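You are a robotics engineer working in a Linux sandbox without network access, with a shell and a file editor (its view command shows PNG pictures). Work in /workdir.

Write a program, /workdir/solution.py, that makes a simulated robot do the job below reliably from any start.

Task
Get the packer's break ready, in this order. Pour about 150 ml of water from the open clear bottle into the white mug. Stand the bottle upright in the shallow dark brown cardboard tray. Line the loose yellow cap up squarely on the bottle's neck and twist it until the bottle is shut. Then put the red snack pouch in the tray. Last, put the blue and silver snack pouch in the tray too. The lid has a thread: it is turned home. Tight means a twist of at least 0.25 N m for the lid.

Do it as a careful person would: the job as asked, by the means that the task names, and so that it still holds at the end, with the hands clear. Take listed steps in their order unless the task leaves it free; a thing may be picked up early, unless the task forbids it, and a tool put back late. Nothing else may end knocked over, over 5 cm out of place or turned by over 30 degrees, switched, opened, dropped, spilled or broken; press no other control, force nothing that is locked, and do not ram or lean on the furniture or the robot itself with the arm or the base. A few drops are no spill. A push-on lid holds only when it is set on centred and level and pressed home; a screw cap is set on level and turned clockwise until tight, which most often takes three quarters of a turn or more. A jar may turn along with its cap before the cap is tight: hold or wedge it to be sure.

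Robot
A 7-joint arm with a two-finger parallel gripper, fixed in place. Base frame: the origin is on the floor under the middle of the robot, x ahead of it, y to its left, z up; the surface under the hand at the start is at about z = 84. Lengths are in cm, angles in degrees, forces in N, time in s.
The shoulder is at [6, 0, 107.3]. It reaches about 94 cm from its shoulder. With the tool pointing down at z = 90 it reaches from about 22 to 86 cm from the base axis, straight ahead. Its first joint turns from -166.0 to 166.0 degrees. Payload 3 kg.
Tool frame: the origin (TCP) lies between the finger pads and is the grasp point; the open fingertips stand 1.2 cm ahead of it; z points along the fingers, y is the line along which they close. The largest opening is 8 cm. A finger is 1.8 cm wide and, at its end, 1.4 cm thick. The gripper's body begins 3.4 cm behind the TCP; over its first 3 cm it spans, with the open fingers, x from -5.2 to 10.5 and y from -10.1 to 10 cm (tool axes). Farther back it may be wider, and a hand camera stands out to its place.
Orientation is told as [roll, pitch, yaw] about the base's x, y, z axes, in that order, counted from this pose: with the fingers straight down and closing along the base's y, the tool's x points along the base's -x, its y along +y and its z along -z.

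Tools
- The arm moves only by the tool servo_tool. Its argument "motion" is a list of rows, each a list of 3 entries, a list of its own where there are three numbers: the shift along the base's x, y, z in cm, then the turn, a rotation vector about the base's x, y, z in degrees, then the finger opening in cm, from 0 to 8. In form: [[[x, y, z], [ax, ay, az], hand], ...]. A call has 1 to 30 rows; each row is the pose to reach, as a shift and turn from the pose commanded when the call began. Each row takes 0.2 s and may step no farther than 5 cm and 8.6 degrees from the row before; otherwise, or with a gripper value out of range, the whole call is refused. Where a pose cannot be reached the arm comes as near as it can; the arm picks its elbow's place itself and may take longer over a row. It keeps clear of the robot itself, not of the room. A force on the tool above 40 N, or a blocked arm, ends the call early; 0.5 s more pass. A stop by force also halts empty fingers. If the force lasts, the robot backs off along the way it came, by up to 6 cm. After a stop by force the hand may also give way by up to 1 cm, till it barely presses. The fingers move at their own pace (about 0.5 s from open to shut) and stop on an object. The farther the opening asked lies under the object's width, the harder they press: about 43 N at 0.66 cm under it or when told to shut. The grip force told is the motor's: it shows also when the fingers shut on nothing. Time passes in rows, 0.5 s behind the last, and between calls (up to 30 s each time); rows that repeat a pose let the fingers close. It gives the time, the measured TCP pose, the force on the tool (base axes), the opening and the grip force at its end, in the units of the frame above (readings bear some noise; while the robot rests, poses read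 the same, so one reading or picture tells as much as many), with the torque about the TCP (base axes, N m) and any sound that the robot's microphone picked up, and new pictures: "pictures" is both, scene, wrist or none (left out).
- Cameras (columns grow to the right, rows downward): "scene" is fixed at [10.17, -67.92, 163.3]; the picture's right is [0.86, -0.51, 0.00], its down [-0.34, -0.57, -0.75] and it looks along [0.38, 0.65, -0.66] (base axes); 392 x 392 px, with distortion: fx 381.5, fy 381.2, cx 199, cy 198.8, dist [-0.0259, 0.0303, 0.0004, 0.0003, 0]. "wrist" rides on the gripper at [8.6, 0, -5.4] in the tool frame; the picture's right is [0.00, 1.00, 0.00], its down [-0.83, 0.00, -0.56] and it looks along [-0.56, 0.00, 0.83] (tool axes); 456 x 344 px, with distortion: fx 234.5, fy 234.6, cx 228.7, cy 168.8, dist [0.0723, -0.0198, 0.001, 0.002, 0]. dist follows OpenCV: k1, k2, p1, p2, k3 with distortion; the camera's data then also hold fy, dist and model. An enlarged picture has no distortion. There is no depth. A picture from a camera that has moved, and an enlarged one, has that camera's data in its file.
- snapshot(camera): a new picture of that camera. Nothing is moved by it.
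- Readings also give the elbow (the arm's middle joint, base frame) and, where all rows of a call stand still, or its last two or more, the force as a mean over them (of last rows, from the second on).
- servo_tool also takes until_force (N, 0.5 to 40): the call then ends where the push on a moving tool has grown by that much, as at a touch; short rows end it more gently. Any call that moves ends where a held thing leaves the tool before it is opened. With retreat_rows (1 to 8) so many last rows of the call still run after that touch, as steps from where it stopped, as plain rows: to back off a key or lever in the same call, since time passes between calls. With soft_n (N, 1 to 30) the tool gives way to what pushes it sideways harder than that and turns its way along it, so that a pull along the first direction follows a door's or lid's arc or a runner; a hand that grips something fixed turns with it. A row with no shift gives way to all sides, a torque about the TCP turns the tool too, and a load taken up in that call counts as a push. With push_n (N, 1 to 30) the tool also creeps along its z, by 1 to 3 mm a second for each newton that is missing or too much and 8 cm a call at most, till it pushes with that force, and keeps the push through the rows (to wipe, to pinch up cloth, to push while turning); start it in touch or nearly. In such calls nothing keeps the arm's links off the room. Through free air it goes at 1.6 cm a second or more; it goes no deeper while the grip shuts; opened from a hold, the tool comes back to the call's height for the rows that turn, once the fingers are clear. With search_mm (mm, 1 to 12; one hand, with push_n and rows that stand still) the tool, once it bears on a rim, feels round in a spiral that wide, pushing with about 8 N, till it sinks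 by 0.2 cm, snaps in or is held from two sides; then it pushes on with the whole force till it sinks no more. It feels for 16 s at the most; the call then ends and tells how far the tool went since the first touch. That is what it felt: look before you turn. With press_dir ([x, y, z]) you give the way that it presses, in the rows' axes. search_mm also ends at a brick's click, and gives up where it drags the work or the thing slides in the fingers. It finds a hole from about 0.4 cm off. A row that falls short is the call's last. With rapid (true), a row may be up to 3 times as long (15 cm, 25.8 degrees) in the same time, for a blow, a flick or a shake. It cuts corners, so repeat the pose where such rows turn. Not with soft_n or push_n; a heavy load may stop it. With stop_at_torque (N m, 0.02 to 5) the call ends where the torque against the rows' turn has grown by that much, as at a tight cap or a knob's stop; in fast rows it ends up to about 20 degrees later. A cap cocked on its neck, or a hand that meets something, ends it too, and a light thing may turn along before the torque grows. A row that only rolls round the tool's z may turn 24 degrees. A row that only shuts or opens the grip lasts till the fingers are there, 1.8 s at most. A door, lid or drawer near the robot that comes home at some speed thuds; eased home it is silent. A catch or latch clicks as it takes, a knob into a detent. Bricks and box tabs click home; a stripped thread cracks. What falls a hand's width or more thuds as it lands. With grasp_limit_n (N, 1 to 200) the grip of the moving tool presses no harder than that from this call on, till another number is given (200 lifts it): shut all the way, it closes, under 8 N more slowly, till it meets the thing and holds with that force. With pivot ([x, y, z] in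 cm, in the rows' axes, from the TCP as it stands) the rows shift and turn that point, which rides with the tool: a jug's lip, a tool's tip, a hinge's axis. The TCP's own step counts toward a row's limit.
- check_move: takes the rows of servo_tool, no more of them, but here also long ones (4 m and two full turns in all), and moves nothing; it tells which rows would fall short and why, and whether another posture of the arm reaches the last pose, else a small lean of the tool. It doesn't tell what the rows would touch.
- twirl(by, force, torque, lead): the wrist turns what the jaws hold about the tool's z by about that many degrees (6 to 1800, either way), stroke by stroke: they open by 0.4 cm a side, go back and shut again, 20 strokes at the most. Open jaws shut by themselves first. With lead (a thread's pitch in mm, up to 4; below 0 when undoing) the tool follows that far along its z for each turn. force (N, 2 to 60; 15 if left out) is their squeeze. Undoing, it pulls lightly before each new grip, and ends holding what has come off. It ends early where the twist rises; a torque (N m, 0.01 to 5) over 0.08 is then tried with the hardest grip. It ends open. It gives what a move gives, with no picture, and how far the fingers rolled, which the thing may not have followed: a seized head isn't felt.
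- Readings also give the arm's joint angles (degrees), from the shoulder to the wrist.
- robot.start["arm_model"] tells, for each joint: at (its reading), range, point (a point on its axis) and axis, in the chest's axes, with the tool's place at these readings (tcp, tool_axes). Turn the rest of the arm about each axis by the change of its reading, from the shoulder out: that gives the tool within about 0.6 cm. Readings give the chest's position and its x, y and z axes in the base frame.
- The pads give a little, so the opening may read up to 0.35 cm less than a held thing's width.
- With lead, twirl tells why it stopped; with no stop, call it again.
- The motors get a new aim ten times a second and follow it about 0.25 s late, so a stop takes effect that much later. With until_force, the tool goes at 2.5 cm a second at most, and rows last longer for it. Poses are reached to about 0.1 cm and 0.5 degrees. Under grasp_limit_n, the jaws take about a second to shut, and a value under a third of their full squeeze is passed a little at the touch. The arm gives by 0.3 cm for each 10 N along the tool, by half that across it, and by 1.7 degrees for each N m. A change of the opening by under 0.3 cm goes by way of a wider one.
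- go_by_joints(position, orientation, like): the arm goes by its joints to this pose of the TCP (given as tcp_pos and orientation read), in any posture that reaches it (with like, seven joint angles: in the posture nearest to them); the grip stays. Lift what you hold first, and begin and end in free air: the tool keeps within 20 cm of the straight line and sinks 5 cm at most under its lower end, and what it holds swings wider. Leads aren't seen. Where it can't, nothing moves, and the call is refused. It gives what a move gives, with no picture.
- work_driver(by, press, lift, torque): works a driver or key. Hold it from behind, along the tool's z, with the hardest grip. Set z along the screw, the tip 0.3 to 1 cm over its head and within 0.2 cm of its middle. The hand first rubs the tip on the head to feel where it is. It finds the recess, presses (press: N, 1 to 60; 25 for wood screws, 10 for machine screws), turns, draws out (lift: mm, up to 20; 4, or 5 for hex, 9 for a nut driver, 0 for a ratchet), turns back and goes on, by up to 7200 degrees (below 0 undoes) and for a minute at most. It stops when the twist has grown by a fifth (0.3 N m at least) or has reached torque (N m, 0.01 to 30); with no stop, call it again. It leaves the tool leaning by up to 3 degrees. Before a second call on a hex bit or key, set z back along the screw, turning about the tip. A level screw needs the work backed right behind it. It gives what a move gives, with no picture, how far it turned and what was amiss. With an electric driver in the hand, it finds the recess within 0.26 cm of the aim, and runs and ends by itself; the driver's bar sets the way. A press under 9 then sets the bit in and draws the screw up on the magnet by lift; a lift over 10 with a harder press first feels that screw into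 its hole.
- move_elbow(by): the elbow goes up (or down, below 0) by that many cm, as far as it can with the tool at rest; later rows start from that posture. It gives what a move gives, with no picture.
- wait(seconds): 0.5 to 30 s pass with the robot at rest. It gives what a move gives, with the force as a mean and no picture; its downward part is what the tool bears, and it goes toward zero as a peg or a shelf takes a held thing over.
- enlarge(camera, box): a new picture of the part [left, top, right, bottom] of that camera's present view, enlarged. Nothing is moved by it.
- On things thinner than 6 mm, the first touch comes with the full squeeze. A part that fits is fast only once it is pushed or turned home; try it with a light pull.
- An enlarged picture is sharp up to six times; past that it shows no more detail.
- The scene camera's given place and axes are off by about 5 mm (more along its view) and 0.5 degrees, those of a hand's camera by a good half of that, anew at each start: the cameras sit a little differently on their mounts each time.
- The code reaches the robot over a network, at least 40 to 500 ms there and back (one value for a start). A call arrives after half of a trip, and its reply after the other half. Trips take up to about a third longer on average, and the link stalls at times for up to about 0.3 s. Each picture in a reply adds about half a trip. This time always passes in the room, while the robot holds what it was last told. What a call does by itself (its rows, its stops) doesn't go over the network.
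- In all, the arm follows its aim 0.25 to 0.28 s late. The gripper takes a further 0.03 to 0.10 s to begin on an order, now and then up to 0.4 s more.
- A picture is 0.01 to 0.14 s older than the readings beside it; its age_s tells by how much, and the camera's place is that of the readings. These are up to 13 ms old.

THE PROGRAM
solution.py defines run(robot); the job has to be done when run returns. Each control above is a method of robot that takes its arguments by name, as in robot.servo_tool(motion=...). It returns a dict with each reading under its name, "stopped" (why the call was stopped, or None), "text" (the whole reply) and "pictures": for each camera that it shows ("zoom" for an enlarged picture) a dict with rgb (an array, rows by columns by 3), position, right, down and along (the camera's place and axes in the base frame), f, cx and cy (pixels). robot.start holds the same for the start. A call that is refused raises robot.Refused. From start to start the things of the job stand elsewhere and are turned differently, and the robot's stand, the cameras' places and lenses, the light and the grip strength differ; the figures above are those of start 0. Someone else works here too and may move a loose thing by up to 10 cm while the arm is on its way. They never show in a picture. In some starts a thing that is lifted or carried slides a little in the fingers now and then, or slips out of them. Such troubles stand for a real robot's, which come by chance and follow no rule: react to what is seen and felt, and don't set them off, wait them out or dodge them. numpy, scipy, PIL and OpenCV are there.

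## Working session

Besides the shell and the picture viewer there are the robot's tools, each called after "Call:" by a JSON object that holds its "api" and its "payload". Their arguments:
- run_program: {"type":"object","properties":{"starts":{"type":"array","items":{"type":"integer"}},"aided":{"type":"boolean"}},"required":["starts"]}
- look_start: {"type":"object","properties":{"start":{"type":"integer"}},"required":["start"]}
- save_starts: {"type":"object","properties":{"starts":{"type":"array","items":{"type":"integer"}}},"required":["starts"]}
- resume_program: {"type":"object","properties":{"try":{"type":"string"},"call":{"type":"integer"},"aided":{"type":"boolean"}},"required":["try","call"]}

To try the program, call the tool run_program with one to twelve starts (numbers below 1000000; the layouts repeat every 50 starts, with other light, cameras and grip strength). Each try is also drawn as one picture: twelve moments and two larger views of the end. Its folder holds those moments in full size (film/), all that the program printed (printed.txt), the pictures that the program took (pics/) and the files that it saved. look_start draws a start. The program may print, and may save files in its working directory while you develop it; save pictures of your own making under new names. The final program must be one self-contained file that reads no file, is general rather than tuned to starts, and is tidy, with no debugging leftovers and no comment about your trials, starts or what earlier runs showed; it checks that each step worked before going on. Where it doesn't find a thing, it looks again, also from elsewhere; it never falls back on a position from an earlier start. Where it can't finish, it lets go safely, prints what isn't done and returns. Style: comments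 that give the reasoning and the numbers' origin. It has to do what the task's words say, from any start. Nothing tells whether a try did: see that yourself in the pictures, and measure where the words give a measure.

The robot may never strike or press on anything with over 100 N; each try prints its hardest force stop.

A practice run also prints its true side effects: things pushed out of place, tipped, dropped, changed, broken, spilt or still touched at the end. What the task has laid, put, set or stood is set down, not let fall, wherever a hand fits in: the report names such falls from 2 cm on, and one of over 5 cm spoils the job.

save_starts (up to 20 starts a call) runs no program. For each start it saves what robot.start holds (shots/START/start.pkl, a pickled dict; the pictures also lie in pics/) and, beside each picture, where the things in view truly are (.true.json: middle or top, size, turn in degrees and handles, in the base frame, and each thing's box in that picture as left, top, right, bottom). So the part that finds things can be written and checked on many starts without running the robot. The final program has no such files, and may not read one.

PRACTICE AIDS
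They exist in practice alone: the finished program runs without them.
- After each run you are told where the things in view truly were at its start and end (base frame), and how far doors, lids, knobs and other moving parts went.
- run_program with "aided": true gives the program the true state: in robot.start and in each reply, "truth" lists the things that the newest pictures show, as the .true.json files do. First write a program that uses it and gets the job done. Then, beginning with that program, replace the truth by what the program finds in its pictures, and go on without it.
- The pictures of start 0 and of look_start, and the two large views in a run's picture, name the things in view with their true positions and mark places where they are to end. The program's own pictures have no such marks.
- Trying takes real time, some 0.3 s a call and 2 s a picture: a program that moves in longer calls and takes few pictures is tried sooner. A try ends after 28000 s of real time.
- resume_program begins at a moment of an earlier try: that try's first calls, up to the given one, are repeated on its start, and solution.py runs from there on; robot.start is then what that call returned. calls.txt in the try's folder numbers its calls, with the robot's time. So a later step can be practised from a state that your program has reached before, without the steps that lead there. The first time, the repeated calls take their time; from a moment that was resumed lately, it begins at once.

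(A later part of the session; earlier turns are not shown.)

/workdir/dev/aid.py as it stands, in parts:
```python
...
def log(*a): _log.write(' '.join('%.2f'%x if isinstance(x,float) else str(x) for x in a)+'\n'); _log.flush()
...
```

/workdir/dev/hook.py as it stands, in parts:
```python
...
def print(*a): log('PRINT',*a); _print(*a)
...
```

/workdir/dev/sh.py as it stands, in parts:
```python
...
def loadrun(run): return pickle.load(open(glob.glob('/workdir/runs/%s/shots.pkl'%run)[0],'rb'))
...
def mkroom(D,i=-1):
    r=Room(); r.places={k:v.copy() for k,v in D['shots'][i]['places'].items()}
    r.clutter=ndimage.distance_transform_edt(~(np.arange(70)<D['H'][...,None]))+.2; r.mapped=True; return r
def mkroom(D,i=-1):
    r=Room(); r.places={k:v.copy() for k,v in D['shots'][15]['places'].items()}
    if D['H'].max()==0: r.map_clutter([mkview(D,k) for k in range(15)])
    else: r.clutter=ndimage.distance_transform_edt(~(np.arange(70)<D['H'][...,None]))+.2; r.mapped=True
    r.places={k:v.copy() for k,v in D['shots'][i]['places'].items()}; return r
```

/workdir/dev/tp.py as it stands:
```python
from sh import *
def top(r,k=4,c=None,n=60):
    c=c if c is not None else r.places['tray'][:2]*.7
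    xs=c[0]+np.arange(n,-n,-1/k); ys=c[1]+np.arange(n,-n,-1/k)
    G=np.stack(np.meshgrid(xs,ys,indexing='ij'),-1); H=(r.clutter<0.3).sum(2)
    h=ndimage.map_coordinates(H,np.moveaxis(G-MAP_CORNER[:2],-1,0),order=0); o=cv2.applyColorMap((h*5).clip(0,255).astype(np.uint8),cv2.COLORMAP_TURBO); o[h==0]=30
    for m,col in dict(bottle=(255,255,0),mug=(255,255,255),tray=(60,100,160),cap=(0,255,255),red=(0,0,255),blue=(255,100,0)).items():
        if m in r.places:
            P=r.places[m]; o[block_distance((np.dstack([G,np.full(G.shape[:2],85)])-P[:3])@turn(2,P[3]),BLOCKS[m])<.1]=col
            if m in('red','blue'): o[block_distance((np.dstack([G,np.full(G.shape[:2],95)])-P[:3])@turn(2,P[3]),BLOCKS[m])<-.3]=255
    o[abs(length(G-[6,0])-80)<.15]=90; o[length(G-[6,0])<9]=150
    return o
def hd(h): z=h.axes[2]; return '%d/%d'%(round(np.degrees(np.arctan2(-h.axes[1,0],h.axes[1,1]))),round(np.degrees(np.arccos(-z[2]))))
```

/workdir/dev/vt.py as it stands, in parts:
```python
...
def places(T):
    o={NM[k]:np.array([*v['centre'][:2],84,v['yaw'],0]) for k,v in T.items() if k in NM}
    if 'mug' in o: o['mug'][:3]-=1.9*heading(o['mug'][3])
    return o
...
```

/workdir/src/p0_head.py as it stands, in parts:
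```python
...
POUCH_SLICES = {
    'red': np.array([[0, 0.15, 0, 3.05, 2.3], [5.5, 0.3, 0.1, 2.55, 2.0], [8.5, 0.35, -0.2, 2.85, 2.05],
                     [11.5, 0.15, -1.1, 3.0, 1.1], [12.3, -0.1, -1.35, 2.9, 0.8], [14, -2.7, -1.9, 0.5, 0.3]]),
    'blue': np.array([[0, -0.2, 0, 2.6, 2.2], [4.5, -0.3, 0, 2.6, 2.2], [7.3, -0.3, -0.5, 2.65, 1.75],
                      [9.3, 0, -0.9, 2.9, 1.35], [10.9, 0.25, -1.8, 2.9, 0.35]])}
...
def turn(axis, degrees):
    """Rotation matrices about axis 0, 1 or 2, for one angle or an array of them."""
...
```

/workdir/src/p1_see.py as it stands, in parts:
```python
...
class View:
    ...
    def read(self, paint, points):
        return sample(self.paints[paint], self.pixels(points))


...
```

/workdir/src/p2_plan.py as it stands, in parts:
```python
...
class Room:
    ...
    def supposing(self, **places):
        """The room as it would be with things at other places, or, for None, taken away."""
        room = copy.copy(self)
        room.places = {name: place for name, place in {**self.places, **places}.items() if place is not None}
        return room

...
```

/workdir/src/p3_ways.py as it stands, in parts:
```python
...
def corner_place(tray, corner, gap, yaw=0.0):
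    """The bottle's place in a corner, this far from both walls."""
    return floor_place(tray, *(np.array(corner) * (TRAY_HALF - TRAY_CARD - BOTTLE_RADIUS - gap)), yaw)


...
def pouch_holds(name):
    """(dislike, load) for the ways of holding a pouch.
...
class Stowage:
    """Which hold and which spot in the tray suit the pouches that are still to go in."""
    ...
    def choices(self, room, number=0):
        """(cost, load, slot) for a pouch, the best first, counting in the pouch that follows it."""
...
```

```bash
cd /workdir; ls runs | tail -12; grep -n "stow\|Trouble\|make_room" runs/036_start338/log.txt | head -40; echo; awk '/>> stow|stow/{f=1} f' runs/036_start338/log.txt | cut -c1-220 | head -90
```

```text
032_start135
033_start204
034_start204
035_start204
036_start115
036_start135
036_start303
036_start306
036_start312
036_start316
036_start320
036_start338
80:  490  make_room(<<run_path>.Stowage object at 0x7f04a20565d0>) -> None  cpu25
97:  574 stow(red,blue) -> None  cpu69
107:  626  make_room(<<run_path>.Stowage object at 0x7f04a14c1220>) -> None  cpu4
108:PRINT Trouble: no spot in the tray can be reached
124:  701  make_room(<<run_path>.Stowage object at 0x7f04a14c10f0>) -> None  cpu4
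125:PRINT Trouble: no spot in the tray can be reached
141:  774  make_room(<<run_path>.Stowage object at 0x7f04a10f2450>) -> None  cpu4
147:PRINT Trouble: no clear way to a free spot in the tray
167:  886  make_room(<<run_path>.Stowage object at 0x7f04a14898c0>) -> None  cpu4
168:PRINT Trouble: no spot in the tray can be reached
184:  961  make_room(<<run_path>.Stowage object at 0x7f04a141fb50>) -> None  cpu4
185:PRINT Trouble: no spot in the tray can be reached

  574 stow(red,blue) -> None  cpu69
~~   POSTURE 578.20 [ 49.   2. -20. 121. -41.  88. -47.] [ 41.   2. -11. 121. -41.  88. -47.] None
  579   go([332]) -> Plan(0.3 None q[ 49   2 -20 121 -41  88 -47])  
<blu 0.72 #63>  581  inspect(blue) -> False [52.84  6.59 84.   29.65  0.  ] ERR 0.24 0.09 -6 cpu6
~~  600   go([423]) -> Plan(100.1 [-4.54  3.81 -0.  ] q[  26   28   13   85  -58   38 -107])  
<0.56 #64>  602   still_there(cap) -> True [ 78.98  43.66 104.71   0.     0.  ] ERR 0.18 -0.24 0 
~  618    go([93]) -> Plan(1.1 None q[  39   26    2   79  -48   44 -113])  
<cap 0.64 #66>  620   inspect(bottle) -> False [74.44 47.76 84.4   0.    0.  ] ERR 0.04 -0.04 0 
~  624    go([100]) -> Plan(5.3 None q[  36   20   -1  104 -111   18  -59])  
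<tra 0.71 #68>  626   inspect(tray) -> False [75.1  45.26 84.   15.38  0.  ] ERR 0.00 -0.14 0 
  626  make_room(<<run_path>.Stowage object at 0x7f04a14c1220>) -> None  cpu4
PRINT Trouble: no spot in the tray can be reached
  629 let_go() -> None  
~  632  go([99]) -> Plan(5.3 None q[  36   20   -2  104 -111   18  -59])  
<tra 0.71 #70>  634 inspect(tray) -> False [75.1  45.3  84.   15.38  0.  ] ERR 0.00 -0.10 0 
~  638  go([93]) -> Plan(1.1 None q[  39   26    2   78  -48   44 -113])  
<cap 0.62 #72>  640 inspect(bottle) -> False [74.45 47.79 84.4   0.    0.  ] ERR 0.05 -0.01 0 
~  643  go([147]) -> Plan(0.1 None q[ 31  23   7 103 -74  31 -85])  
<red 0.69 #74>  645 inspect(red) -> False [70.31 42.02 84.4  69.18  0.  ] ERR -0.39 -0.18 9 cpu6
~  654   go([330]) -> Plan(0.2 None q[  9  -6  22 131 -47  77 -55])  
<blu 0.74 #76>  656  inspect(blue) -> False [52.82  6.85 84.   26.48  0.  ] ERR 0.22 0.35 -9 cpu7
~~  678   go([413]) -> Plan(100.1 [-0.01 -0.08 -0.  ] q[  31   26   13   86  -60   42 -102])  
<0.58 #77>  680   still_there(cap) -> True [ 74.58  47.99 104.71   0.     0.  ] ERR 0.18 0.19 0 
~  693    go([93]) -> Plan(1.1 None q[  38   27    3   78  -48   44 -113])  
<cap 0.61 #79>  695   inspect(bottle) -> False [74.36 47.68 84.4   0.    0.  ] ERR 0.06 -0.12 0 
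~  699    go([99]) -> Plan(5.3 None q[  37   20   -3  104 -111   18  -59])  
<tra 0.70 #81>  701   inspect(tray) -> False [75.1  45.2  84.   15.45  0.  ] ERR 0.00 -0.20 0 
  701  make_room(<<run_path>.Stowage object at 0x7f04a14c10f0>) -> None  cpu4
PRINT Trouble: no spot in the tray can be reached
  704 let_go() -> None  
~  707  go([101]) -> Plan(5.3 None q[  36   20   -2  104 -111   18  -59])  
<tra 0.69 #83>  709 inspect(tray) -> False [75.14 45.3  84.   15.72  0.  ] ERR 0.04 -0.10 0 
~  714  go([94]) -> Plan(1.1 None q[  40   26    2   79  -48   44 -113])  
<cap 0.60 #85>  716 inspect(bottle) -> False [74.34 47.64 84.4   0.    0.  ] ERR 0.04 -0.16 0 
~  718  go([141]) -> Plan(0.1 None q[ 32  23   5 104 -73  30 -85])  
<red 0.68 #87>  720 inspect(red) -> False [70.45 41.95 84.4  66.83  0.  ] ERR -0.25 -0.25 6 cpu5
~  729   go([329]) -> Plan(0.2 None q[ 10  -6  20 130 -47  77 -54])  
<blu 0.74 #89>  731  inspect(blue) -> False [52.82  6.86 84.   27.26  0.  ] ERR 0.22 0.36 -8 cpu6
~~  748   go([401]) -> Plan(45.8 [ 7.25 -3.13 -0.  ] q[ 49  30  -2  82 -74  57 -79])  
<0.58 #90>  750   still_there(cap) -> True [ 74.51  47.54 104.71   0.     0.  ] ERR 0.21 -0.26 0 
~  766    go([63]) -> Plan(1.2 None q[  38   35   -3   67  -39   42 -124])  
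<cap 0.58 #92>  768   inspect(bottle) -> False [81.49 44.67 84.4   0.    0.  ] ERR -0.01 -0.03 0 
~  772    go([100]) -> Plan(3.1 None q[ 46  33  -4  80 -54  49 -92])  
<tra 0.62 #94>  774   inspect(tray) -> False [75.06 45.22 84.   15.85  0.  ] ERR -0.04 -0.18 0 
  774  make_room(<<run_path>.Stowage object at 0x7f04a10f2450>) -> None  cpu4
~~  782  go([40]) -> Plan(89.6 (blue:-90/40,0) q[ 20   4 -31 111  32  94  45])  
<0.84 #95><0.75 #95>  783  still_there(blue) -> True [52.76  6.42 84.   34.18  0.  ] ERR 0.16 -0.08 -1 
<0.85 #96><0.77 #96>  786  still_there(blue) -> True [52.77  6.49 84.   31.59  0.  ] ERR 0.17 -0.01 -4 
  795  lift() -> None w5.99 sq24 foot[52.7   6.56 95.84] blue[52.6, 6.6, 101.4] y35 t1 
  795  go([0]) -> None  
PRINT Trouble: no clear way to a free spot in the tray
~   POSTURE 798.40 [ 11.  -1. -17. 117.  31.  90.  47.] [ 21.  -0. -27. 116.  31.  90.  47.] None
  800   go([155]) -> Plan(0.1 30.00 q[ 11  -1 -17 117  31  90  47])  
  807   set_down(13.99) -> 83.98 w5.99 sq23 foot[52.75  6.44 83.98] blue[52.6, 6.4, 89.6] y33 t1 
  810  put_aside(f) -> None  
  810 let_go() -> None  
~~~  818  go([100]) -> Plan(3.1 None q[ 46  33  -5  81 -54  49 -92])  
<tra 0.63 #98>  821 inspect(tray) -> False [75.09 45.27 84.   15.97  0.  ] ERR -0.01 -0.13 0 
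~  824  go([66]) -> Plan(1.2 None q[  39   35   -5   67  -38   41 -124])  
<cap 0.64 #100>  826 inspect(bottle) -> False [81.51 44.49 84.4   0.    0.  ] ERR 0.01 -0.21 0 
~  830  go([162]) -> Plan(0.1 None q[ 31  23   6 104 -74  31 -85])  
<red 0.66 #102>  832 inspect(red) -> False [70.43 42.02 84.4  67.67  0.  ] ERR -0.27 -0.18 7 cpu5
~  839   go([334]) -> Plan(0.2 None q[  8  -6  22 131 -47  77 -55])  
<blu 0.74 #104>  841  inspect(blue) -> False [52.88  6.66 84.   26.07  0.  ] ERR 0.18 0.16 -6 cpu7
~~  862   go([384]) -> Plan(100.2 [ 0.04  0.02 -0.  ] q[ 42  29  -8  85 -78  30 -84])  
<0.64 #105>  865   still_there(cap) -> True [ 81.58  44.61 104.71   0.     0.  ] ERR 0.08 -0.09 0 
~  879    go([65]) -> Plan(1.2 None q[  38   35   -4   67  -38   42 -124])  
<cap 0.60 #107>  881   inspect(bottle) -> False [81.54 44.65 84.4   0.    0.  ] ERR 0.04 -0.05 0 
~  884    go([99]) -> Plan(3.1 None q[ 46  33  -5  81 -54  49 -92])  
<tra 0.63 #109>  886   inspect(tray) -> False [75.12 45.26 84.   15.9   0.  ] ERR 0.02 -0.14 0 
  886  make_room(<<run_path>.Stowage object at 0x7f04a14898c0>) -> None  cpu4
PRINT Trouble: no spot in the tray can be reached
  890 let_go() -> None  
~  892  go([100]) -> Plan(3.1 None q[ 46  33  -5  81 -54  49 -92])  
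<tra 0.61 #111>  894 inspect(tray) -> False [75.12 45.24 84.   16.16  0.  ] ERR 0.02 -0.16 0 
~  898  go([67]) -> Plan(1.2 None q[  38   35   -4   67  -38   42 -124])  
<cap 0.61 #113>  900 inspect(bottle) -> False [81.46 44.53 84.4   0.    0.  ] ERR -0.04 -0.17 0 
~  904  go([162]) -> Plan(0.1 None q[ 31  23   6 104 -74  31 -85])  
<red 0.64 #115>  905 inspect(red) -> False [70.41 42.   84.4  67.36  0.  ] ERR -0.29 -0.20 7 cpu5
~  914   go([330]) -> Plan(0.2 None q[  9  -6  21 130 -47  77 -55])  
<blu 0.74 #117>  916  inspect(blue) -> False [52.88  6.72 84.   24.86  0.  ] ERR 0.18 0.22 -8 cpu7
~~  938   go([382]) -> Plan(100.2 [ 0.12 -0.03 -0.  ] q[ 42  29  -8  85 -78  30 -84])  
<0.66 #118>  940   still_there(cap) -> True [ 81.55  44.63 104.71   0.     0.  ] ERR 0.05 -0.07 0 
~  954    go([63]) -> Plan(1.2 None q[  38   35   -4   66  -38   42 -124])  
<cap 0.63 #120>  956   inspect(bottle) -> False [81.72 44.6  84.4   0.    0.  ] ERR 0.02 -0.20 0 
~  959    go([100]) -> Plan(3.1 None q[ 46  33  -5  81 -54  49 -92])  
<tra 0.63 #122>  961   inspect(tray) -> False [75.04 45.24 84.   16.16  0.  ] ERR -0.06 -0.16 0 
  961  make_room(<<run_path>.Stowage object at 0x7f04a141fb50>) -> None  cpu4
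PRINT Trouble: no spot in the tray can be reached
  964 let_go() -> None  
```

View /workdir/dev/t.png

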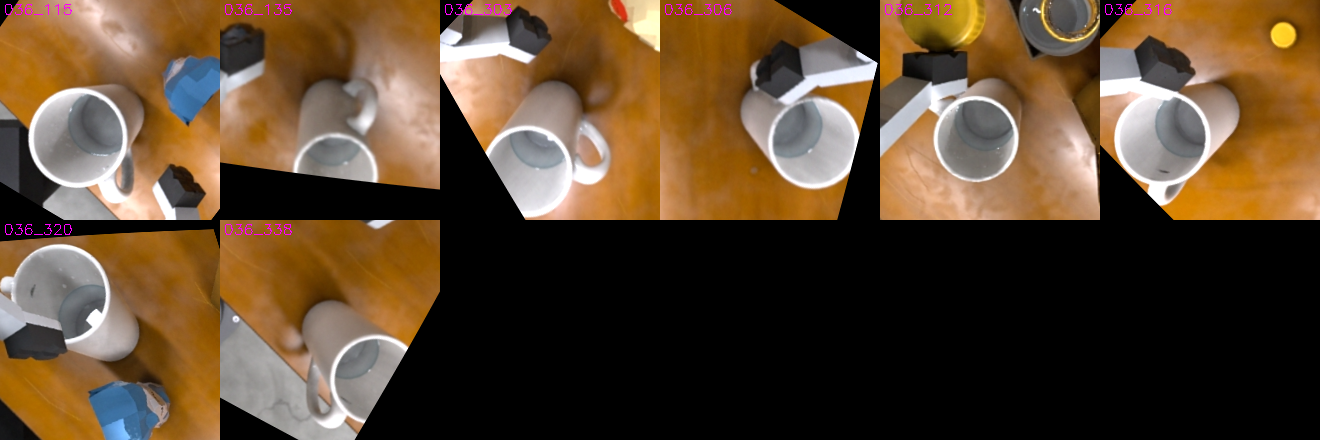

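```bash
cd /workdir; ls runs/036_start338 runs/036_start338/film; sed -n 76,98p runs/036_start338/log.txt | cut -c1-200; cat dev/t_sp.py
```

```text
runs/036_start338:
calls.txt
film
film.png
log.txt
pics
printed.txt
shots.pkl
solution.py

runs/036_start338/film:
00_0s.png
01_25s.png
02_73s.png
03_103s.png
04_155s.png
05_247s.png
06_307s.png
07_384s.png
08_486s.png
09_642s.png
10_792s.png
11_964s.png
~  482    go([87]) -> Plan(1.1 None q[  51   29  -20   78  -31   36 -124])  
<cap 0.61 #48>  484   inspect(bottle) -> False [78.84 43.77 84.4   0.    0.  ] ERR 0.04 -0.13 0 
~  487    go([99]) -> Plan(1.8 None q[ 58  31 -14  91 -72  50 -71])  
<tra 0.69 #50>  490   inspect(tray) -> False [75.06 45.24 84.   15.73  0.  ] ERR -0.04 -0.16 0 
  490  make_room(<<run_path>.Stowage object at 0x7f04a20565d0>) -> None  cpu25
~  496  go([40]) -> Plan(17.5 (red:90/30,0) q[ 74  40  -3  59 -28  85 -82])  
<0.52 #51><0.57 #51>  497  still_there(red) -> True [40.79 65.67 84.   71.02  0.  ] ERR -0.01 -0.03 1 
<0.31 #52>  501  still_there(red) -> False [40.79 65.67 84.   71.02  0.  ] ERR -0.01 -0.03 1 
~~  508   go([176]) -> Plan(0.2 None q[   9   31   59  112 -100   31  -88])  
<red 0.61 #54>  510  inspect(red) -> False [40.74 65.62 84.   72.    0.  ] ERR -0.06 -0.08 2 cpu5
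~~  521  go([40]) -> Plan(17.2 (red:90/30,0) q[ 69  37   6  64 -34  82 -83])  
<0.55 #55><0.58 #55>  522  still_there(red) -> True [40.76 65.63 84.   72.19  0.  ] ERR -0.04 -0.07 2 
<0.44 #56><0.52 #56>  526  still_there(red) -> True [40.87 65.7  84.   73.    0.  ] ERR 0.07 -0.00 2 
  544  lift() -> None w5.10 sq24 foot[41.12 65.71 95.91] red[41.1, 65.9, 103.2] y72 t4 
~  548  go([32]) -> Plan(14.4 (red:90/30,[70.07 40.82 84.4  60.73  0.  ],0) q[  56   35  -26   72  -14   63 -110])  
<0.70 #57>  548  still_there(cap) -> True [ 78.88  43.79 104.71   0.     0.  ] ERR 0.08 -0.11 0 
  554  set_down(10) -> 84.38 w5.11 sq23 foot[70.1  40.88 84.38] red[70.1, 41.1, 91.6] y60 t4 
~  561   go([161]) -> Plan(0.1 None q[ 51  25 -12 100 -60  41 -81])  
<red 0.67 #59>  563  inspect(red) -> True [70.38 42.19 84.4  61.16  0.  ] ERR -0.32 -0.01 1 cpu5
~  572   go([100]) -> Plan(3.1 None q[ 46  33  -5  81 -54  49 -92])  
<tra 0.62 #61>  574  inspect(tray) -> False [75.01 45.19 84.   15.63  0.  ] ERR -0.09 -0.21 0 
  574 stow(red,blue) -> None  cpu69
~~   POSTURE 578.20 [ 49.   2. -20. 121. -41.  88. -47.] [ 41.   2. -11. 121. -41.  88. -47.] None
from sh import *
ims=[]
for run in sorted(sum((glob.glob('/workdir/runs/%s_*'%p) for p in sys.argv[1:]),[])):
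    D=loadrun(run.split('/')[-1]); best=(0,None)
    for i,s in enumerate(D['shots']):
        if i<24 or 'bottle' not in s['places'] or s['places']['bottle'][2]<84.2: continue
        p=tpl(s['T'],'mug'); v=View(s['pic'],D['grey']); px=v.pixels(placed(circle(9),p)); d=length(v.position-p[:3])
        sc=((px>0)&(px<[456,300])).all(1).mean()**3/d*((v.position[2]-84)/d)
        if sc>best[0]: best=(sc,v,p)
    if not best[0]: continue
    _,v,p=best; g=np.stack(np.meshgrid(np.linspace(-14,14,220),np.linspace(14,-14,220),[0]),-1)[:,:,0]+p[:3]
    im=cv2.remap((v.rgb*150).clip(0,255).astype(np.uint8),v.pixels(g).astype(np.float32),None,cv2.INTER_LINEAR); cv2.putText(im,run[-12:].replace('start',''),(3,14),0,.5,(255,0,255),1); ims.append(im)
cv2.imwrite('t.png',grid(ims,6)[...,::-1])
```

```bash
cd /workdir/dev; cat > t40.py <<'E'
from tp import *
ims=[]
for run,i in (('036_start338',63),('036_start135',-1),('036_start320',-1)):
    D=loadrun(run); r=mkroom(D,i); ims.append(top(r,k=8,c=r.places['tray'][:2],n=28)); print(run,r.places)
cv2.imwrite('t.png',np.hstack(ims))
E
python3 t40.py; cp t.png t2.png; python3 sh.py 036_start338 3 - 57 58 59 60 61 64
```

```text
036_start338 {'mug': array([ 32.5 ,  26.56,  84.  , 236.15,   0.  ]), 'tray': array([75.01, 45.19, 84.  , 15.63,  0.  ]), 'blue': array([52.32,  6.4 , 84.  , 36.7 ,  0.  ]), 'bottle': array([78.88, 43.79, 84.4 ,  0.  ,  0.  ]), 'cap': array([ 78.88,  43.79, 104.71,   0.  ,   0.  ]), 'red': array([70.38, 42.19, 84.4 , 61.16,  0.  ])}
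036_start135 {'mug': array([25.15, 44.02, 84.  , 56.74,  0.  ]), 'tray': array([59.79, 61.95, 84.  , 52.4 ,  0.  ]), 'bottle': array([59.9 , 57.99, 84.4 ,  0.  ,  0.  ]), 'cap': array([ 59.9 ,  57.99, 104.65,   0.  ,   0.  ]), 'red': array([ 61.9 ,  68.18,  84.4 , -55.6 ,   0.  ]), 'blue': array([28.22, 69.52, 84.  , 66.84,  0.  ])}
036_start320 {'mug': array([ 42.64,  23.18,  84.  , 162.71,   0.  ]), 'tray': array([63.1 , 64.72, 84.  , -5.66,  0.  ]), 'bottle': array([68.81, 61.95, 84.4 ,  0.  ,  0.  ]), 'cap': array([ 68.81,  61.95, 104.66,   0.  ,   0.  ]), 'red': array([ 61.25,  66.13,  84.4 , 263.77,   0.  ]), 'blue': array([ 57.  ,  61.78,  84.4 , -41.06,   0.  ])}
```

View /workdir/dev/t2.png

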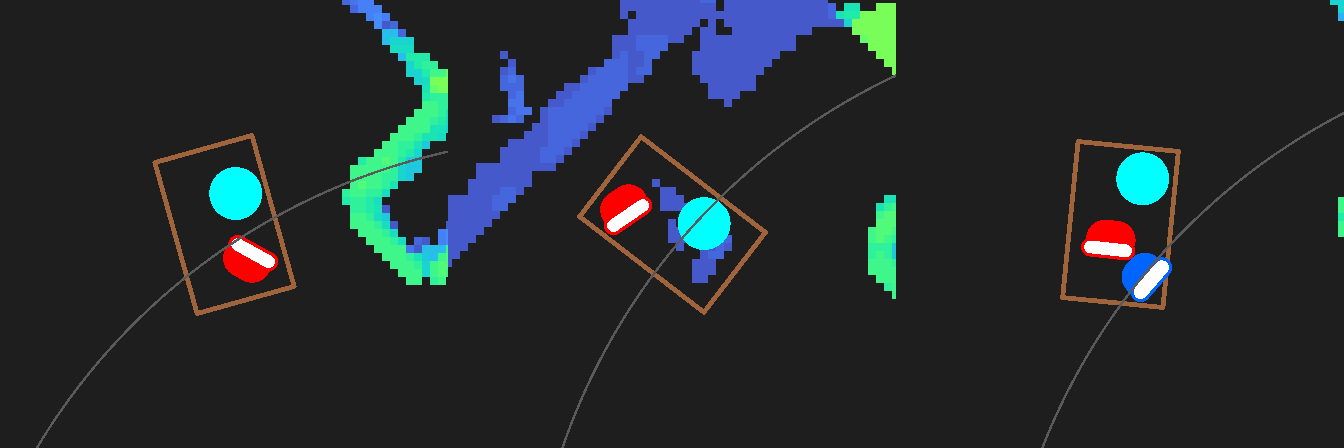

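View /workdir/dev/t.png

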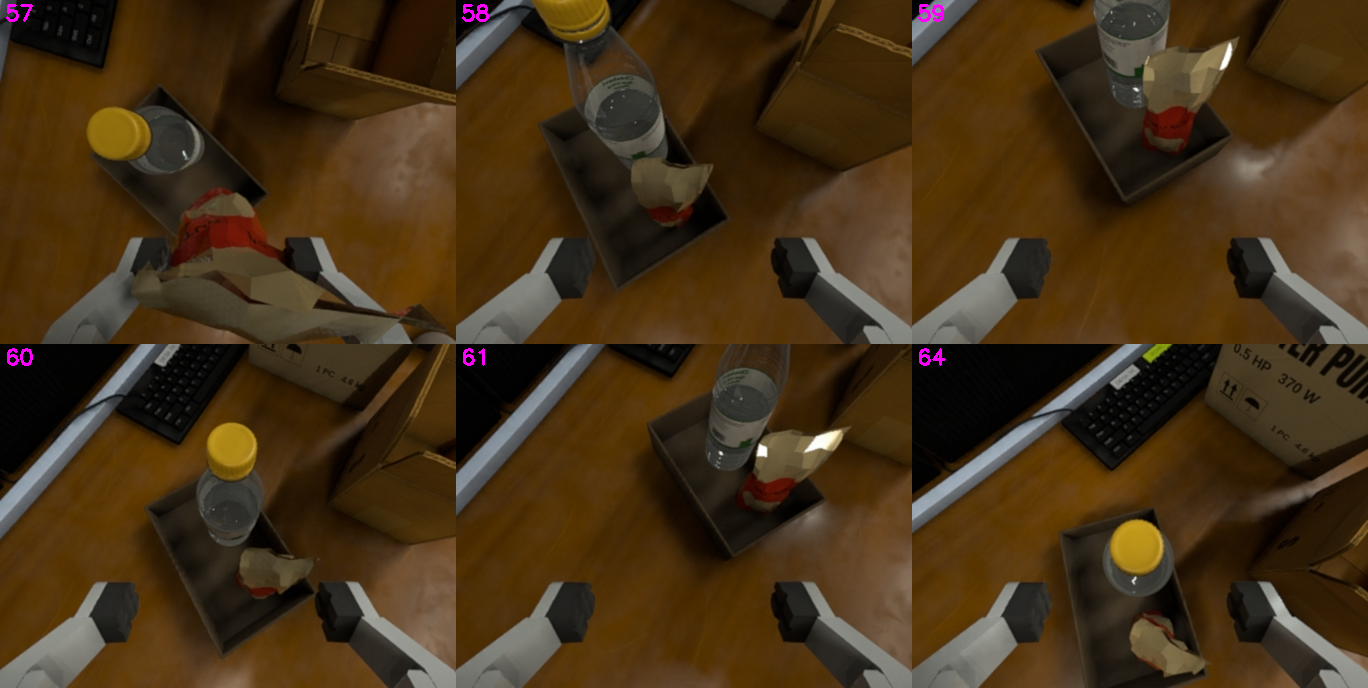

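```bash
cd /workdir; sed -n 66,77p runs/036_start338/log.txt | cut -c1-200; grep -n "tray" runs/036_start135/log.txt | cut -c1-160 | head -8; cd dev; cat > t41.py <<'E'
from tp import *
import time
D=loadrun('036_start338'); r=mkroom(D,45); P=r.places
def loc(p): return ((p[:3]-P['tray'][:3])@turn(2,P['tray'][3]))[:2].round(1), int((p[3]-P['tray'][3]+180)%360-180)
print({n:loc(p) for n,p in P.items()})
for name in POUCH_SLICES: print(name,[(hd(l),'h%.1f'%-(l.foot@l.axes)[2],round(float(d),1)) for d,l in pouch_holds(name) if hd(l).split('/')[0] in('90','-90','0','180','-180')])
t=time.time(); S=Stowage(r,['red','blue']); print(time.time()-t)
for k in (0,1): print([(hd(l),round(c.min(),1)) for l,c in S.tables[k]])
S1=Stowage(r,['red'])
for c,l,s in S1.choices(r): 
    b=S.choices(r.supposing(red=s),1)
    print('%.1f'%c,hd(l),loc(s),'|',('%.1f'%b[0][0],hd(b[0][1]),loc(b[0][2])) if b else None)
E
python3 t41.py
```

```text
  406  tighten(70,0.33) -> True  
~  415   go([156]) -> Plan(1.1 None q[ 33  26  18  76 -59  76 -88])  
<cap 0.67 #41>  417  inspect(cap) -> False [ 69.87  40.77 104.71   0.     0.  ] ERR 0.07 -0.13 0 
~~  422   go([99]) -> Plan(1.7 None q[  48   39  -16   72  -16   42 -133])  
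<tra 0.74 #43>  424  inspect(tray) -> False [75.08 45.28 84.   16.    0.  ] ERR -0.02 -0.12 0 
  424 screw_cap() -> None  cpu4
~  428   go([176]) -> Plan(0.2 None q[ 94  21 -33 112 -64  19 -86])  
<red 0.62 #45>  430  inspect(red) -> False [40.69 65.67 84.   68.13  0.  ] ERR -0.11 -0.03 -1 cpu5
~  463   go([409]) -> Plan(13.0 [ 8.78  2.93 -0.  ] q[ 92  15 -57 112 -80  26 -72])  
<0.62 #46>  465   still_there(cap) -> True [ 69.9   40.75 104.71   0.     0.  ] ERR 0.10 -0.15 0 
~  482    go([87]) -> Plan(1.1 None q[  51   29  -20   78  -31   36 -124])  
<cap 0.61 #48>  484   inspect(bottle) -> False [78.84 43.77 84.4   0.    0.  ] ERR 0.04 -0.13 0 
4:     tray [59.35 61.8  84.   53.23  0.  ] ERR -0.05 0.10 0
28:<tra 0.77 #22>  250  inspect(tray) -> False [59.35 61.8  84.   53.23  0.  ] ERR -0.05 0.10 0 
29:<tra 0.69 #22>  250  scene_place(tray) -> [59.46 63.26 84.   52.27  0.  ]  
32:<tra 0.70 #22>  275  scene_place(tray) -> [59.45 63.27 84.   52.36  0.  ]  
39:<tra 0.68 #27>  305  inspect(tray) -> False [59.45 61.69 84.   53.29  0.  ] ERR 0.05 -0.01 0 
76:<tra 0.68 #45>  484  inspect(tray) -> False [59.53 61.97 84.   53.29  0.  ] ERR 0.03 0.07 0 
85:<tra 0.74 #52>  558   inspect(tray) -> False [59.48 61.86 84.   52.22  0.  ] ERR -0.02 -0.04 0 
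96:<tra 0.82 #56>  612 inspect(tray) -> False [59.63 61.84 84.   52.71  0.  ] ERR 0.03 -0.06 0 
{'mug': (array([-46.1,  -6.3]), -139), 'tray': (array([0., 0.]), 0), 'red': (array([-27.6,  28.7]), 52), 'blue': (array([-32.6, -31.1]), 20), 'bottle': (array([-6.2, -2.9]), -16), 'cap': (array([-6.2, -2.9]), -16)}
red [('-90/0', 'h11.2', 8.0), ('-90/20', 'h11.2', 8.2), ('-90/30', 'h11.2', 8.3), ('-90/40', 'h11.2', 8.4), ('-90/54', 'h10.6', 4.9), ('-90/70', 'h8.2', 0.7), ('-90/82', 'h8.2', 0.8), ('90/20', 'h11.2', 9.2), ('90/40', 'h11.2', 9.4), ('90/0', 'h11.2', 8.0), ('90/20', 'h9.7', 1.7), ('90/30', 'h8.5', 0.6), ('90/40', 'h8.2', 0.4), ('90/54', 'h8.2', 0.5), ('90/70', 'h8.2', 0.7), ('90/82', 'h8.2', 0.8), ('-90/20', 'h9.7', 2.7), ('-90/40', 'h8.2', 1.4), ('180/88', 'h7.0', 3.0), ('0/76', 'h7.0', 3.0), ('0/88', 'h7.0', 3.0)]
blue [('-90/0', 'h8.0', 0.7), ('-90/20', 'h8.3', 1.3), ('-90/30', 'h8.3', 1.4), ('-90/40', 'h8.3', 1.5), ('-90/54', 'h7.7', 0.9), ('-90/70', 'h7.4', 0.7), ('-90/82', 'h7.4', 0.8), ('90/20', 'h8.3', 2.3), ('90/40', 'h8.3', 2.5), ('90/0', 'h8.0', 0.7), ('90/20', 'h7.4', 0.2), ('90/30', 'h7.4', 0.3), ('90/40', 'h7.4', 0.4), ('90/54', 'h7.4', 0.5), ('90/70', 'h7.4', 0.7), ('90/82', 'h7.4', 0.8), ('-90/20', 'h7.4', 1.2), ('-90/40', 'h7.4', 1.4), ('180/76', 'h5.2', 3.0), ('180/88', 'h5.2', 3.0), ('0/88', 'h5.2', 3.0)]
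14.842641115188599
[('90/30', np.float64(1.6)), ('90/20', np.float64(2.0)), ('-100/82', np.float64(2.6)), ('100/30', np.float64(2.6)), ('-100/70', np.float64(3.3)), ('-90/20', np.float64(3.5)), ('80/20', np.float64(3.6)), ('80/30', np.float64(4.6)), ('-100/20', np.float64(5.1)), ('150/76', np.float64(5.7)), ('150/88', np.float64(6.5)), ('100/20', np.float64(7.8)), ('-70/40', np.float64(8.1)), ('-110/82', np.float64(8.4)), ('110/40', np.float64(8.5)), ('90/0', np.float64(8.6)), ('-90/70', np.float64(12.8)), ('-90/82', np.float64(12.9)), ('90/30', np.float64(12.7)), ('90/40', np.float64(12.5)), ('90/54', np.float64(12.6)), ('90/70', np.float64(12.8)), ('90/82', np.float64(12.9)), ('-90/40', np.float64(13.5))]
[('90/20', np.float64(0.8)), ('-90/70', np.float64(0.9)), ('90/40', np.float64(1.0)), ('90/30', np.float64(1.0)), ('-90/54', np.float64(1.0)), ('-90/0', np.float64(1.2)), ('90/0', np.float64(1.2)), ('-90/82', np.float64(1.2)), ('90/54', np.float64(1.3)), ('-90/20', np.float64(1.5)), ('-90/30', np.float64(1.6)), ('-90/40', np.float64(1.6)), ('-90/20', np.float64(1.7)), ('90/70', np.float64(1.9)), ('80/30', np.float64(2.1)), ('100/20', np.float64(2.1)), ('-90/0', np.float64(12.9)), ('-90/20', np.float64(13.4)), ('-90/30', np.float64(13.5)), ('-90/54', np.float64(13.0)), ('-90/70', np.float64(12.8)), ('-90/82', np.float64(12.9)), ('90/0', np.float64(12.9)), ('90/20', np.float64(12.3)), ('90/30', np.float64(12.4)), ('90/40', np.float64(12.5)), ('90/54', np.float64(12.6)), ('90/70', np.float64(12.8)), ('90/82', np.float64(12.9)), ('-90/20', np.float64(13.3)), ('-90/40', np.float64(13.5)), ('100/20', np.float64(13.5))]
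23.2 -70/40 (array([-6. ,  2.9]), 0) | None
27.6 80/20 (array([2. , 2.9]), 105) | ('8.4', '-90/54', (array([-6. ,  2.9]), -150))
34.7 -100/20 (array([ 4. , -2.9]), 135) | ('7.9', '-90/54', (array([-6. ,  2.9]), -150))
34.9 80/20 (array([ 4. , -2.9]), 120) | ('7.9', '-90/54', (array([-6. ,  2.9]), -150))
38.9 110/40 (array([-6. ,  2.9]), 15) | None
39.1 90/20 (array([2. , 2.9]), 90) | ('8.2', '-90/54', (array([-6. ,  2.9]), -150))
41.9 80/20 (array([2. , 2.9]), 120) | ('8.6', '-90/54', (array([-6. ,  2.9]), -150))
45.6 -90/70 (array([-6. ,  2.9]), -150) | None
52.5 -90/70 (array([-4. ,  2.9]), -150) | None
63.8 80/20 (array([ 4. , -2.9]), 105) | ('7.9', '-90/54', (array([-6. ,  2.9]), -150))
67.6 110/40 (array([6. , 2.9]), 60) | ('7.9', '-90/54', (array([-6. ,  2.9]), -150))
```

```bash
cd /workdir/dev; cat > t41.py <<'E'
from tp import *
import time
D=loadrun('036_start338'); r=mkroom(D,45); P=r.places
def loc(p): return tuple(float(x) for x in ((p[:3]-P['tray'][:3])@turn(2,P['tray'][3]))[:2].round(1)), int((p[3]-P['tray'][3]+180)%360-180)
S=Stowage(r,['red','blue'])
S1=Stowage(r,['red'])
for sp in [(.5,-1),(1,-1),(1,1)]:
  print(sp)
  r2=r.supposing(bottle=corner_place(P['tray'],sp,.4),cap=None)
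  for c,l,s in S1.choices(r2)[:22]: 
    b=S.choices(r2.supposing(red=s),1)
    print('  %.1f'%c,hd(l),loc(s),'|',('%.1f'%b[0][0],hd(b[0][1]),loc(b[0][2])) if b else None)
E
python3 t41.py
```

```text
(0.5, -1)
  5.8 90/30 ((-6.6, 0.0), 105) | None
  5.9 90/30 ((-6.6, 0.0), 120) | None
  6.0 90/30 ((-6.6, 0.0), 45) | None
  6.0 90/30 ((-6.0, -2.9), 45) | ('6.1', '-90/40', ((-6.0, 2.9), -150))
  6.2 90/30 ((-6.0, 2.9), 30) | ('13.4', '-90/30', ((-4.0, -2.9), -30))
  6.4 90/30 ((-6.0, -2.9), 60) | ('6.5', '-90/40', ((-6.0, 2.9), -150))
  6.8 100/30 ((-6.0, 2.9), 15) | ('7.7', '-90/30', ((-6.0, -2.9), -30))
  6.9 90/30 ((-6.0, 2.9), 45) | ('13.8', '-90/30', ((-4.0, -2.9), -30))
  7.0 -90/20 ((-6.0, -2.9), 75) | ('6.8', '-90/40', ((-6.0, 2.9), -150))
  7.5 -100/70 ((-4.0, 2.9), -135) | ('6.7', '-90/30', ((-6.0, -2.9), -30))
  7.5 -90/20 ((-4.0, 2.9), 45) | ('9.2', '-90/30', ((-6.0, -2.9), -30))
  7.8 -100/70 ((-2.0, 2.9), -135) | ('5.6', '-90/54', ((-6.0, -2.9), -75))
  8.3 -100/70 ((-4.0, 2.9), -90) | ('11.1', '-90/30', ((-6.0, -2.9), -15))
  8.7 -100/70 ((-2.0, 2.9), -120) | ('5.7', '-90/54', ((-6.0, -2.9), -75))
  9.3 -100/70 ((-2.0, 2.9), -105) | ('5.9', '-90/54', ((-6.0, -2.9), -75))
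  11.1 -90/20 ((-4.0, -2.9), 120) | ('6.5', '-90/40', ((-6.0, 2.9), -150))
  11.8 -100/70 ((0.0, 2.9), -120) | ('4.7', '-90/54', ((-6.0, -2.9), -90))
  11.9 90/30 ((-4.0, -2.9), 135) | ('7.2', '-90/40', ((-6.0, 2.9), -150))
  13.0 -70/40 ((-4.0, -2.9), 75) | ('5.6', '-90/40', ((-6.0, 2.9), -150))
  14.6 -100/70 ((0.0, 2.9), -135) | ('4.8', '-90/54', ((-6.0, -2.9), -90))
  16.3 -70/40 ((0.0, 2.9), 30) | ('4.6', '-90/40', ((-6.0, -2.9), -90))
(1, -1)
  4.6 90/30 ((-6.0, -2.9), 45) | ('6.1', '-90/40', ((-6.0, 2.9), -150))
  4.7 90/30 ((-6.0, -2.9), 60) | ('6.5', '-90/40', ((-6.0, 2.9), -150))
  4.8 90/30 ((-6.0, -2.9), 30) | ('5.7', '-90/40', ((-6.0, 2.9), -150))
  5.1 90/30 ((-4.0, -2.9), 45) | ('5.2', '-90/30', ((-6.0, 2.9), -150))
  5.1 90/30 ((-6.6, 0.0), 75) | ('100.6', '-90/20', ((2.0, 2.9), 75))
  5.2 90/30 ((-6.6, 0.0), 60) | None
  5.2 90/30 ((-6.6, 0.0), 90) | None
  5.3 90/30 ((-4.0, -2.9), 60) | ('5.3', '-90/30', ((-6.0, 2.9), -150))
  5.6 90/30 ((-6.0, 2.9), 135) | ('6.3', '-90/30', ((-6.0, -2.9), -15))
  5.6 90/30 ((-4.0, 2.9), 30) | ('8.0', '-90/30', ((-6.0, -2.9), -15))
  5.6 90/20 ((-4.0, -2.9), 135) | ('7.2', '-90/40', ((-6.0, 2.9), -150))
  5.7 90/20 ((-6.0, 2.9), 30) | ('8.6', '-90/30', ((-4.0, -2.9), -15))
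  5.7 90/30 ((-4.0, 2.9), 45) | ('8.2', '-90/30', ((-6.0, -2.9), -15))
  6.0 90/30 ((-6.0, 2.9), 45) | ('9.5', '-90/30', ((-4.0, -2.9), -15))
  6.3 -100/70 ((-1.0, 0.0), -105) | ('5.2', '-90/40', ((-6.6, 0.0), -105))
  6.3 -100/70 ((-1.0, 0.0), -120) | ('5.6', '-90/40', ((-6.0, 2.9), -135))
  6.8 -100/70 ((-1.0, 0.0), -90) | ('5.2', '-90/40', ((-6.6, 0.0), -105))
  7.2 90/30 ((-4.0, 2.9), 135) | ('6.0', '-90/30', ((-6.0, -2.9), -60))
  7.6 -100/70 ((-2.0, 2.9), -135) | ('5.5', '-90/30', ((-6.0, -2.9), -75))
  7.7 -100/70 ((0.0, 2.9), -90) | ('4.3', '-90/30', ((-6.0, -2.9), -90))
  8.1 -90/20 ((-2.0, -2.9), 120) | ('5.3', '-90/40', ((-6.0, 2.9), -150))
  8.1 100/30 ((-2.0, 2.9), 30) | ('5.5', '-90/30', ((-6.0, -2.9), -75))
(1, 1)
  4.7 90/30 ((-6.0, -2.9), 60) | ('6.5', '-90/40', ((-6.0, 2.9), -150))
  4.8 90/30 ((-6.0, -2.9), 45) | ('6.1', '-90/40', ((-6.0, 2.9), -150))
  4.8 90/30 ((-4.0, -2.9), 75) | ('5.6', '-90/40', ((-6.0, 2.9), -150))
  4.9 90/30 ((-6.0, -2.9), 75) | ('6.8', '-90/40', ((-6.0, 2.9), -150))
  5.0 90/20 ((-4.0, -2.9), 165) | ('6.0', '-90/40', ((-6.0, 2.9), -150))
  5.0 90/30 ((-4.0, -2.9), 60) | ('5.3', '-90/40', ((-6.0, 2.9), -150))
  5.1 90/30 ((-6.6, 0.0), 75) | ('76.8', '-90/20', ((4.0, -2.9), -75))
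  5.1 90/30 ((-6.6, 0.0), 60) | ('26.0', '-90/30', ((-0.0, -2.9), 0))
  5.2 90/30 ((-6.6, 0.0), 90) | ('73.9', '-90/20', ((4.0, -2.9), -75))
  5.4 90/30 ((-6.0, 2.9), 135) | ('5.8', '-90/20', ((-4.0, -2.9), 0))
  5.6 90/30 ((-2.0, -2.9), 165) | ('5.3', '-90/40', ((-6.0, 2.9), -150))
  5.6 90/30 ((-2.0, -2.9), 75) | ('5.2', '-90/30', ((-6.0, 2.9), -150))
  5.7 90/30 ((-4.0, 2.9), 45) | ('7.4', '-90/30', ((-2.0, -2.9), 0))
  5.8 90/30 ((-6.0, 2.9), 150) | ('5.7', '-90/20', ((-6.0, -2.9), 0))
  5.8 90/30 ((-6.0, 2.9), 30) | ('6.3', '-90/20', ((-4.0, -2.9), 0))
  5.8 90/30 ((-4.0, 2.9), 135) | ('5.5', '-90/20', ((-6.0, -2.9), 0))
  5.9 90/30 ((-2.0, -2.9), 90) | ('5.2', '-90/30', ((-6.0, 2.9), -150))
  6.4 100/30 ((-4.0, 2.9), 30) | ('6.7', '-90/20', ((-2.0, -2.9), 0))
  6.8 -100/70 ((-1.0, 0.0), -90) | ('5.2', '-90/40', ((-6.6, 0.0), -105))
  6.8 -100/70 ((-1.0, 0.0), -105) | ('5.2', '-90/40', ((-6.6, 0.0), -105))
  7.1 -100/70 ((-1.0, 0.0), -75) | ('5.1', '-90/40', ((-6.0, -2.9), -75))
  7.6 -90/20 ((-0.0, -2.9), 135) | ('4.8', '-90/30', ((-6.6, 0.0), -135))
```

```bash
cd /workdir/dev; cat > t42.py <<'E'
import re,glob,numpy as np
for f in sorted(glob.glob('/workdir/runs/03[16]_*/log.txt')):
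    L=open(f).read().split('\n'); hold=None
    for i,l in enumerate(L):
        m=re.search(r'Plan\(\S+ \((red|blue):(\S+?),\[',l)
        if m: hold=m.group(2)
        m=re.search(r'set_down\(10\) -> (\S+) w(\S+) .*foot\[(.*?)\] (red|blue)\[(.*?)\] y(-?\d+) t(\d+)',l)
        if m:
            n=m.group(4); c=np.array(eval(m.group(5))); y=np.radians(int(m.group(6))); ft=np.array(m.group(3).split(),float)
            for l2 in L[i:]:
                k=re.search(r'inspect\(%s\) -> \w+ \[(.*?)\] ERR (\S+) (\S+) (\S+)(.*)'%n,l2)
                if k:
                    p=np.array(k.group(1).split(),float); t=p[:2]-[float(k.group(2)),float(k.group(3))]; R=np.array([[np.cos(y),np.sin(y)],[-np.sin(y),np.cos(y)]])
                    print(f[14:26],n,hold,'w',m.group(2),'tilt',m.group(7),'centre-foot',(R@(c[:2]-ft[:2])).round(1),'end-foot',(R@(t-ft[:2])).round(1),'dyaw',round((p[3]-int(k.group(4))-np.degrees(y)+180)%360-180),k.group(5)); break
E
python3 t42.py | sort -k2,3
```

```text
036_start115 blue -80/40 w 5.97 tilt 0 centre-foot [-0.1 -0.1] end-foot [-0.1 -0.1] dyaw -1  cpu7
036_start303 blue -80/54 w 5.81 tilt 6 centre-foot [0.1 0.4] end-foot [0.5 0. ] dyaw -3  cpu7
036_start320 blue -90/20 w 5.39 tilt 7 centre-foot [-0.3 -0.5] end-foot [ 0.4 -0.5] dyaw -6  cpu7
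036_start316 blue -90/30 w 5.56 tilt 7 centre-foot [-0.1 -0.7] end-foot [ 0.3 -0.7] dyaw -6  cpu7
031_start127 blue -90/40 w 5.97 tilt 5 centre-foot [ 0.1 -0. ] end-foot [ 0.7 -0.1] dyaw 1  cpu7
036_start306 blue -90/40 w 5.96 tilt 0 centre-foot [ 0.  -0.1] end-foot [ 0.  -0.1] dyaw -1  cpu5
036_start312 blue -90/40 w 6.03 tilt 1 centre-foot [-0.2  0.1] end-foot [-0.2  0.1] dyaw 0  cpu7
031_start204 blue -90/54 w 5.67 tilt 9 centre-foot [0.3 0.1] end-foot [ 0.5 -0.1] dyaw -6  cpu7
031_start132 blue 90/40 w 5.55 tilt 4 centre-foot [ 0. -0.] end-foot [ 1.  -0.4] dyaw 2  cpu7
031_start217 blue 90/40 w 5.29 tilt 3 centre-foot [0.1 0.2] end-foot [0.4 0.1] dyaw -3  cpu4
036_start135 red -80/30 w 5.49 tilt 7 centre-foot [-0.4 -0.2] end-foot [-1.4 -0.7] dyaw 7  cpu5
031_start127 red -80/54 w 5.18 tilt 1 centre-foot [-0.2  0.4] end-foot [-0.1  0.3] dyaw -1  cpu5
036_start306 red -80/54 w 5.54 tilt 1 centre-foot [-0.2  0. ] end-foot [-0.2  0. ] dyaw 0  cpu6
036_start320 red -80/54 w 5.39 tilt 4 centre-foot [-0.3  0. ] end-foot [-1.4 -0.6] dyaw 2  cpu6
036_start115 red 0/76 w 4.27 tilt 0 centre-foot [-0.2 -0. ] end-foot [-0.2 -0. ] dyaw 0  cpu6
036_start338 red 90/30 w 5.11 tilt 4 centre-foot [0.2 0.1] end-foot [1.4 0.1] dyaw 0  cpu5
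031_start132 red 90/40 w 5.07 tilt 4 centre-foot [ 0.2 -0.2] end-foot [ 0.6 -0.2] dyaw 0  cpu5
031_start204 red 90/40 w 5.17 tilt 2 centre-foot [ 0.2 -0.1] end-foot [ 0.4 -0.1] dyaw 1  cpu5
031_start217 red 90/40 w 5.10 tilt 3 centre-foot [0.2 0. ] end-foot [ 0.6 -0. ] dyaw 1  cpu5
036_start303 red 90/40 w 4.96 tilt 2 centre-foot [0.2 0. ] end-foot [0.5 0. ] dyaw 0  cpu5
036_start316 red 90/40 w 4.93 tilt 0 centre-foot [0.2 0.1] end-foot [0.2 0.1] dyaw 0  cpu6
036_start312 red 90/54 w 5.29 tilt 0 centre-foot [ 0.1 -0. ] end-foot [ 0.2 -0.1] dyaw -1  cpu4
```

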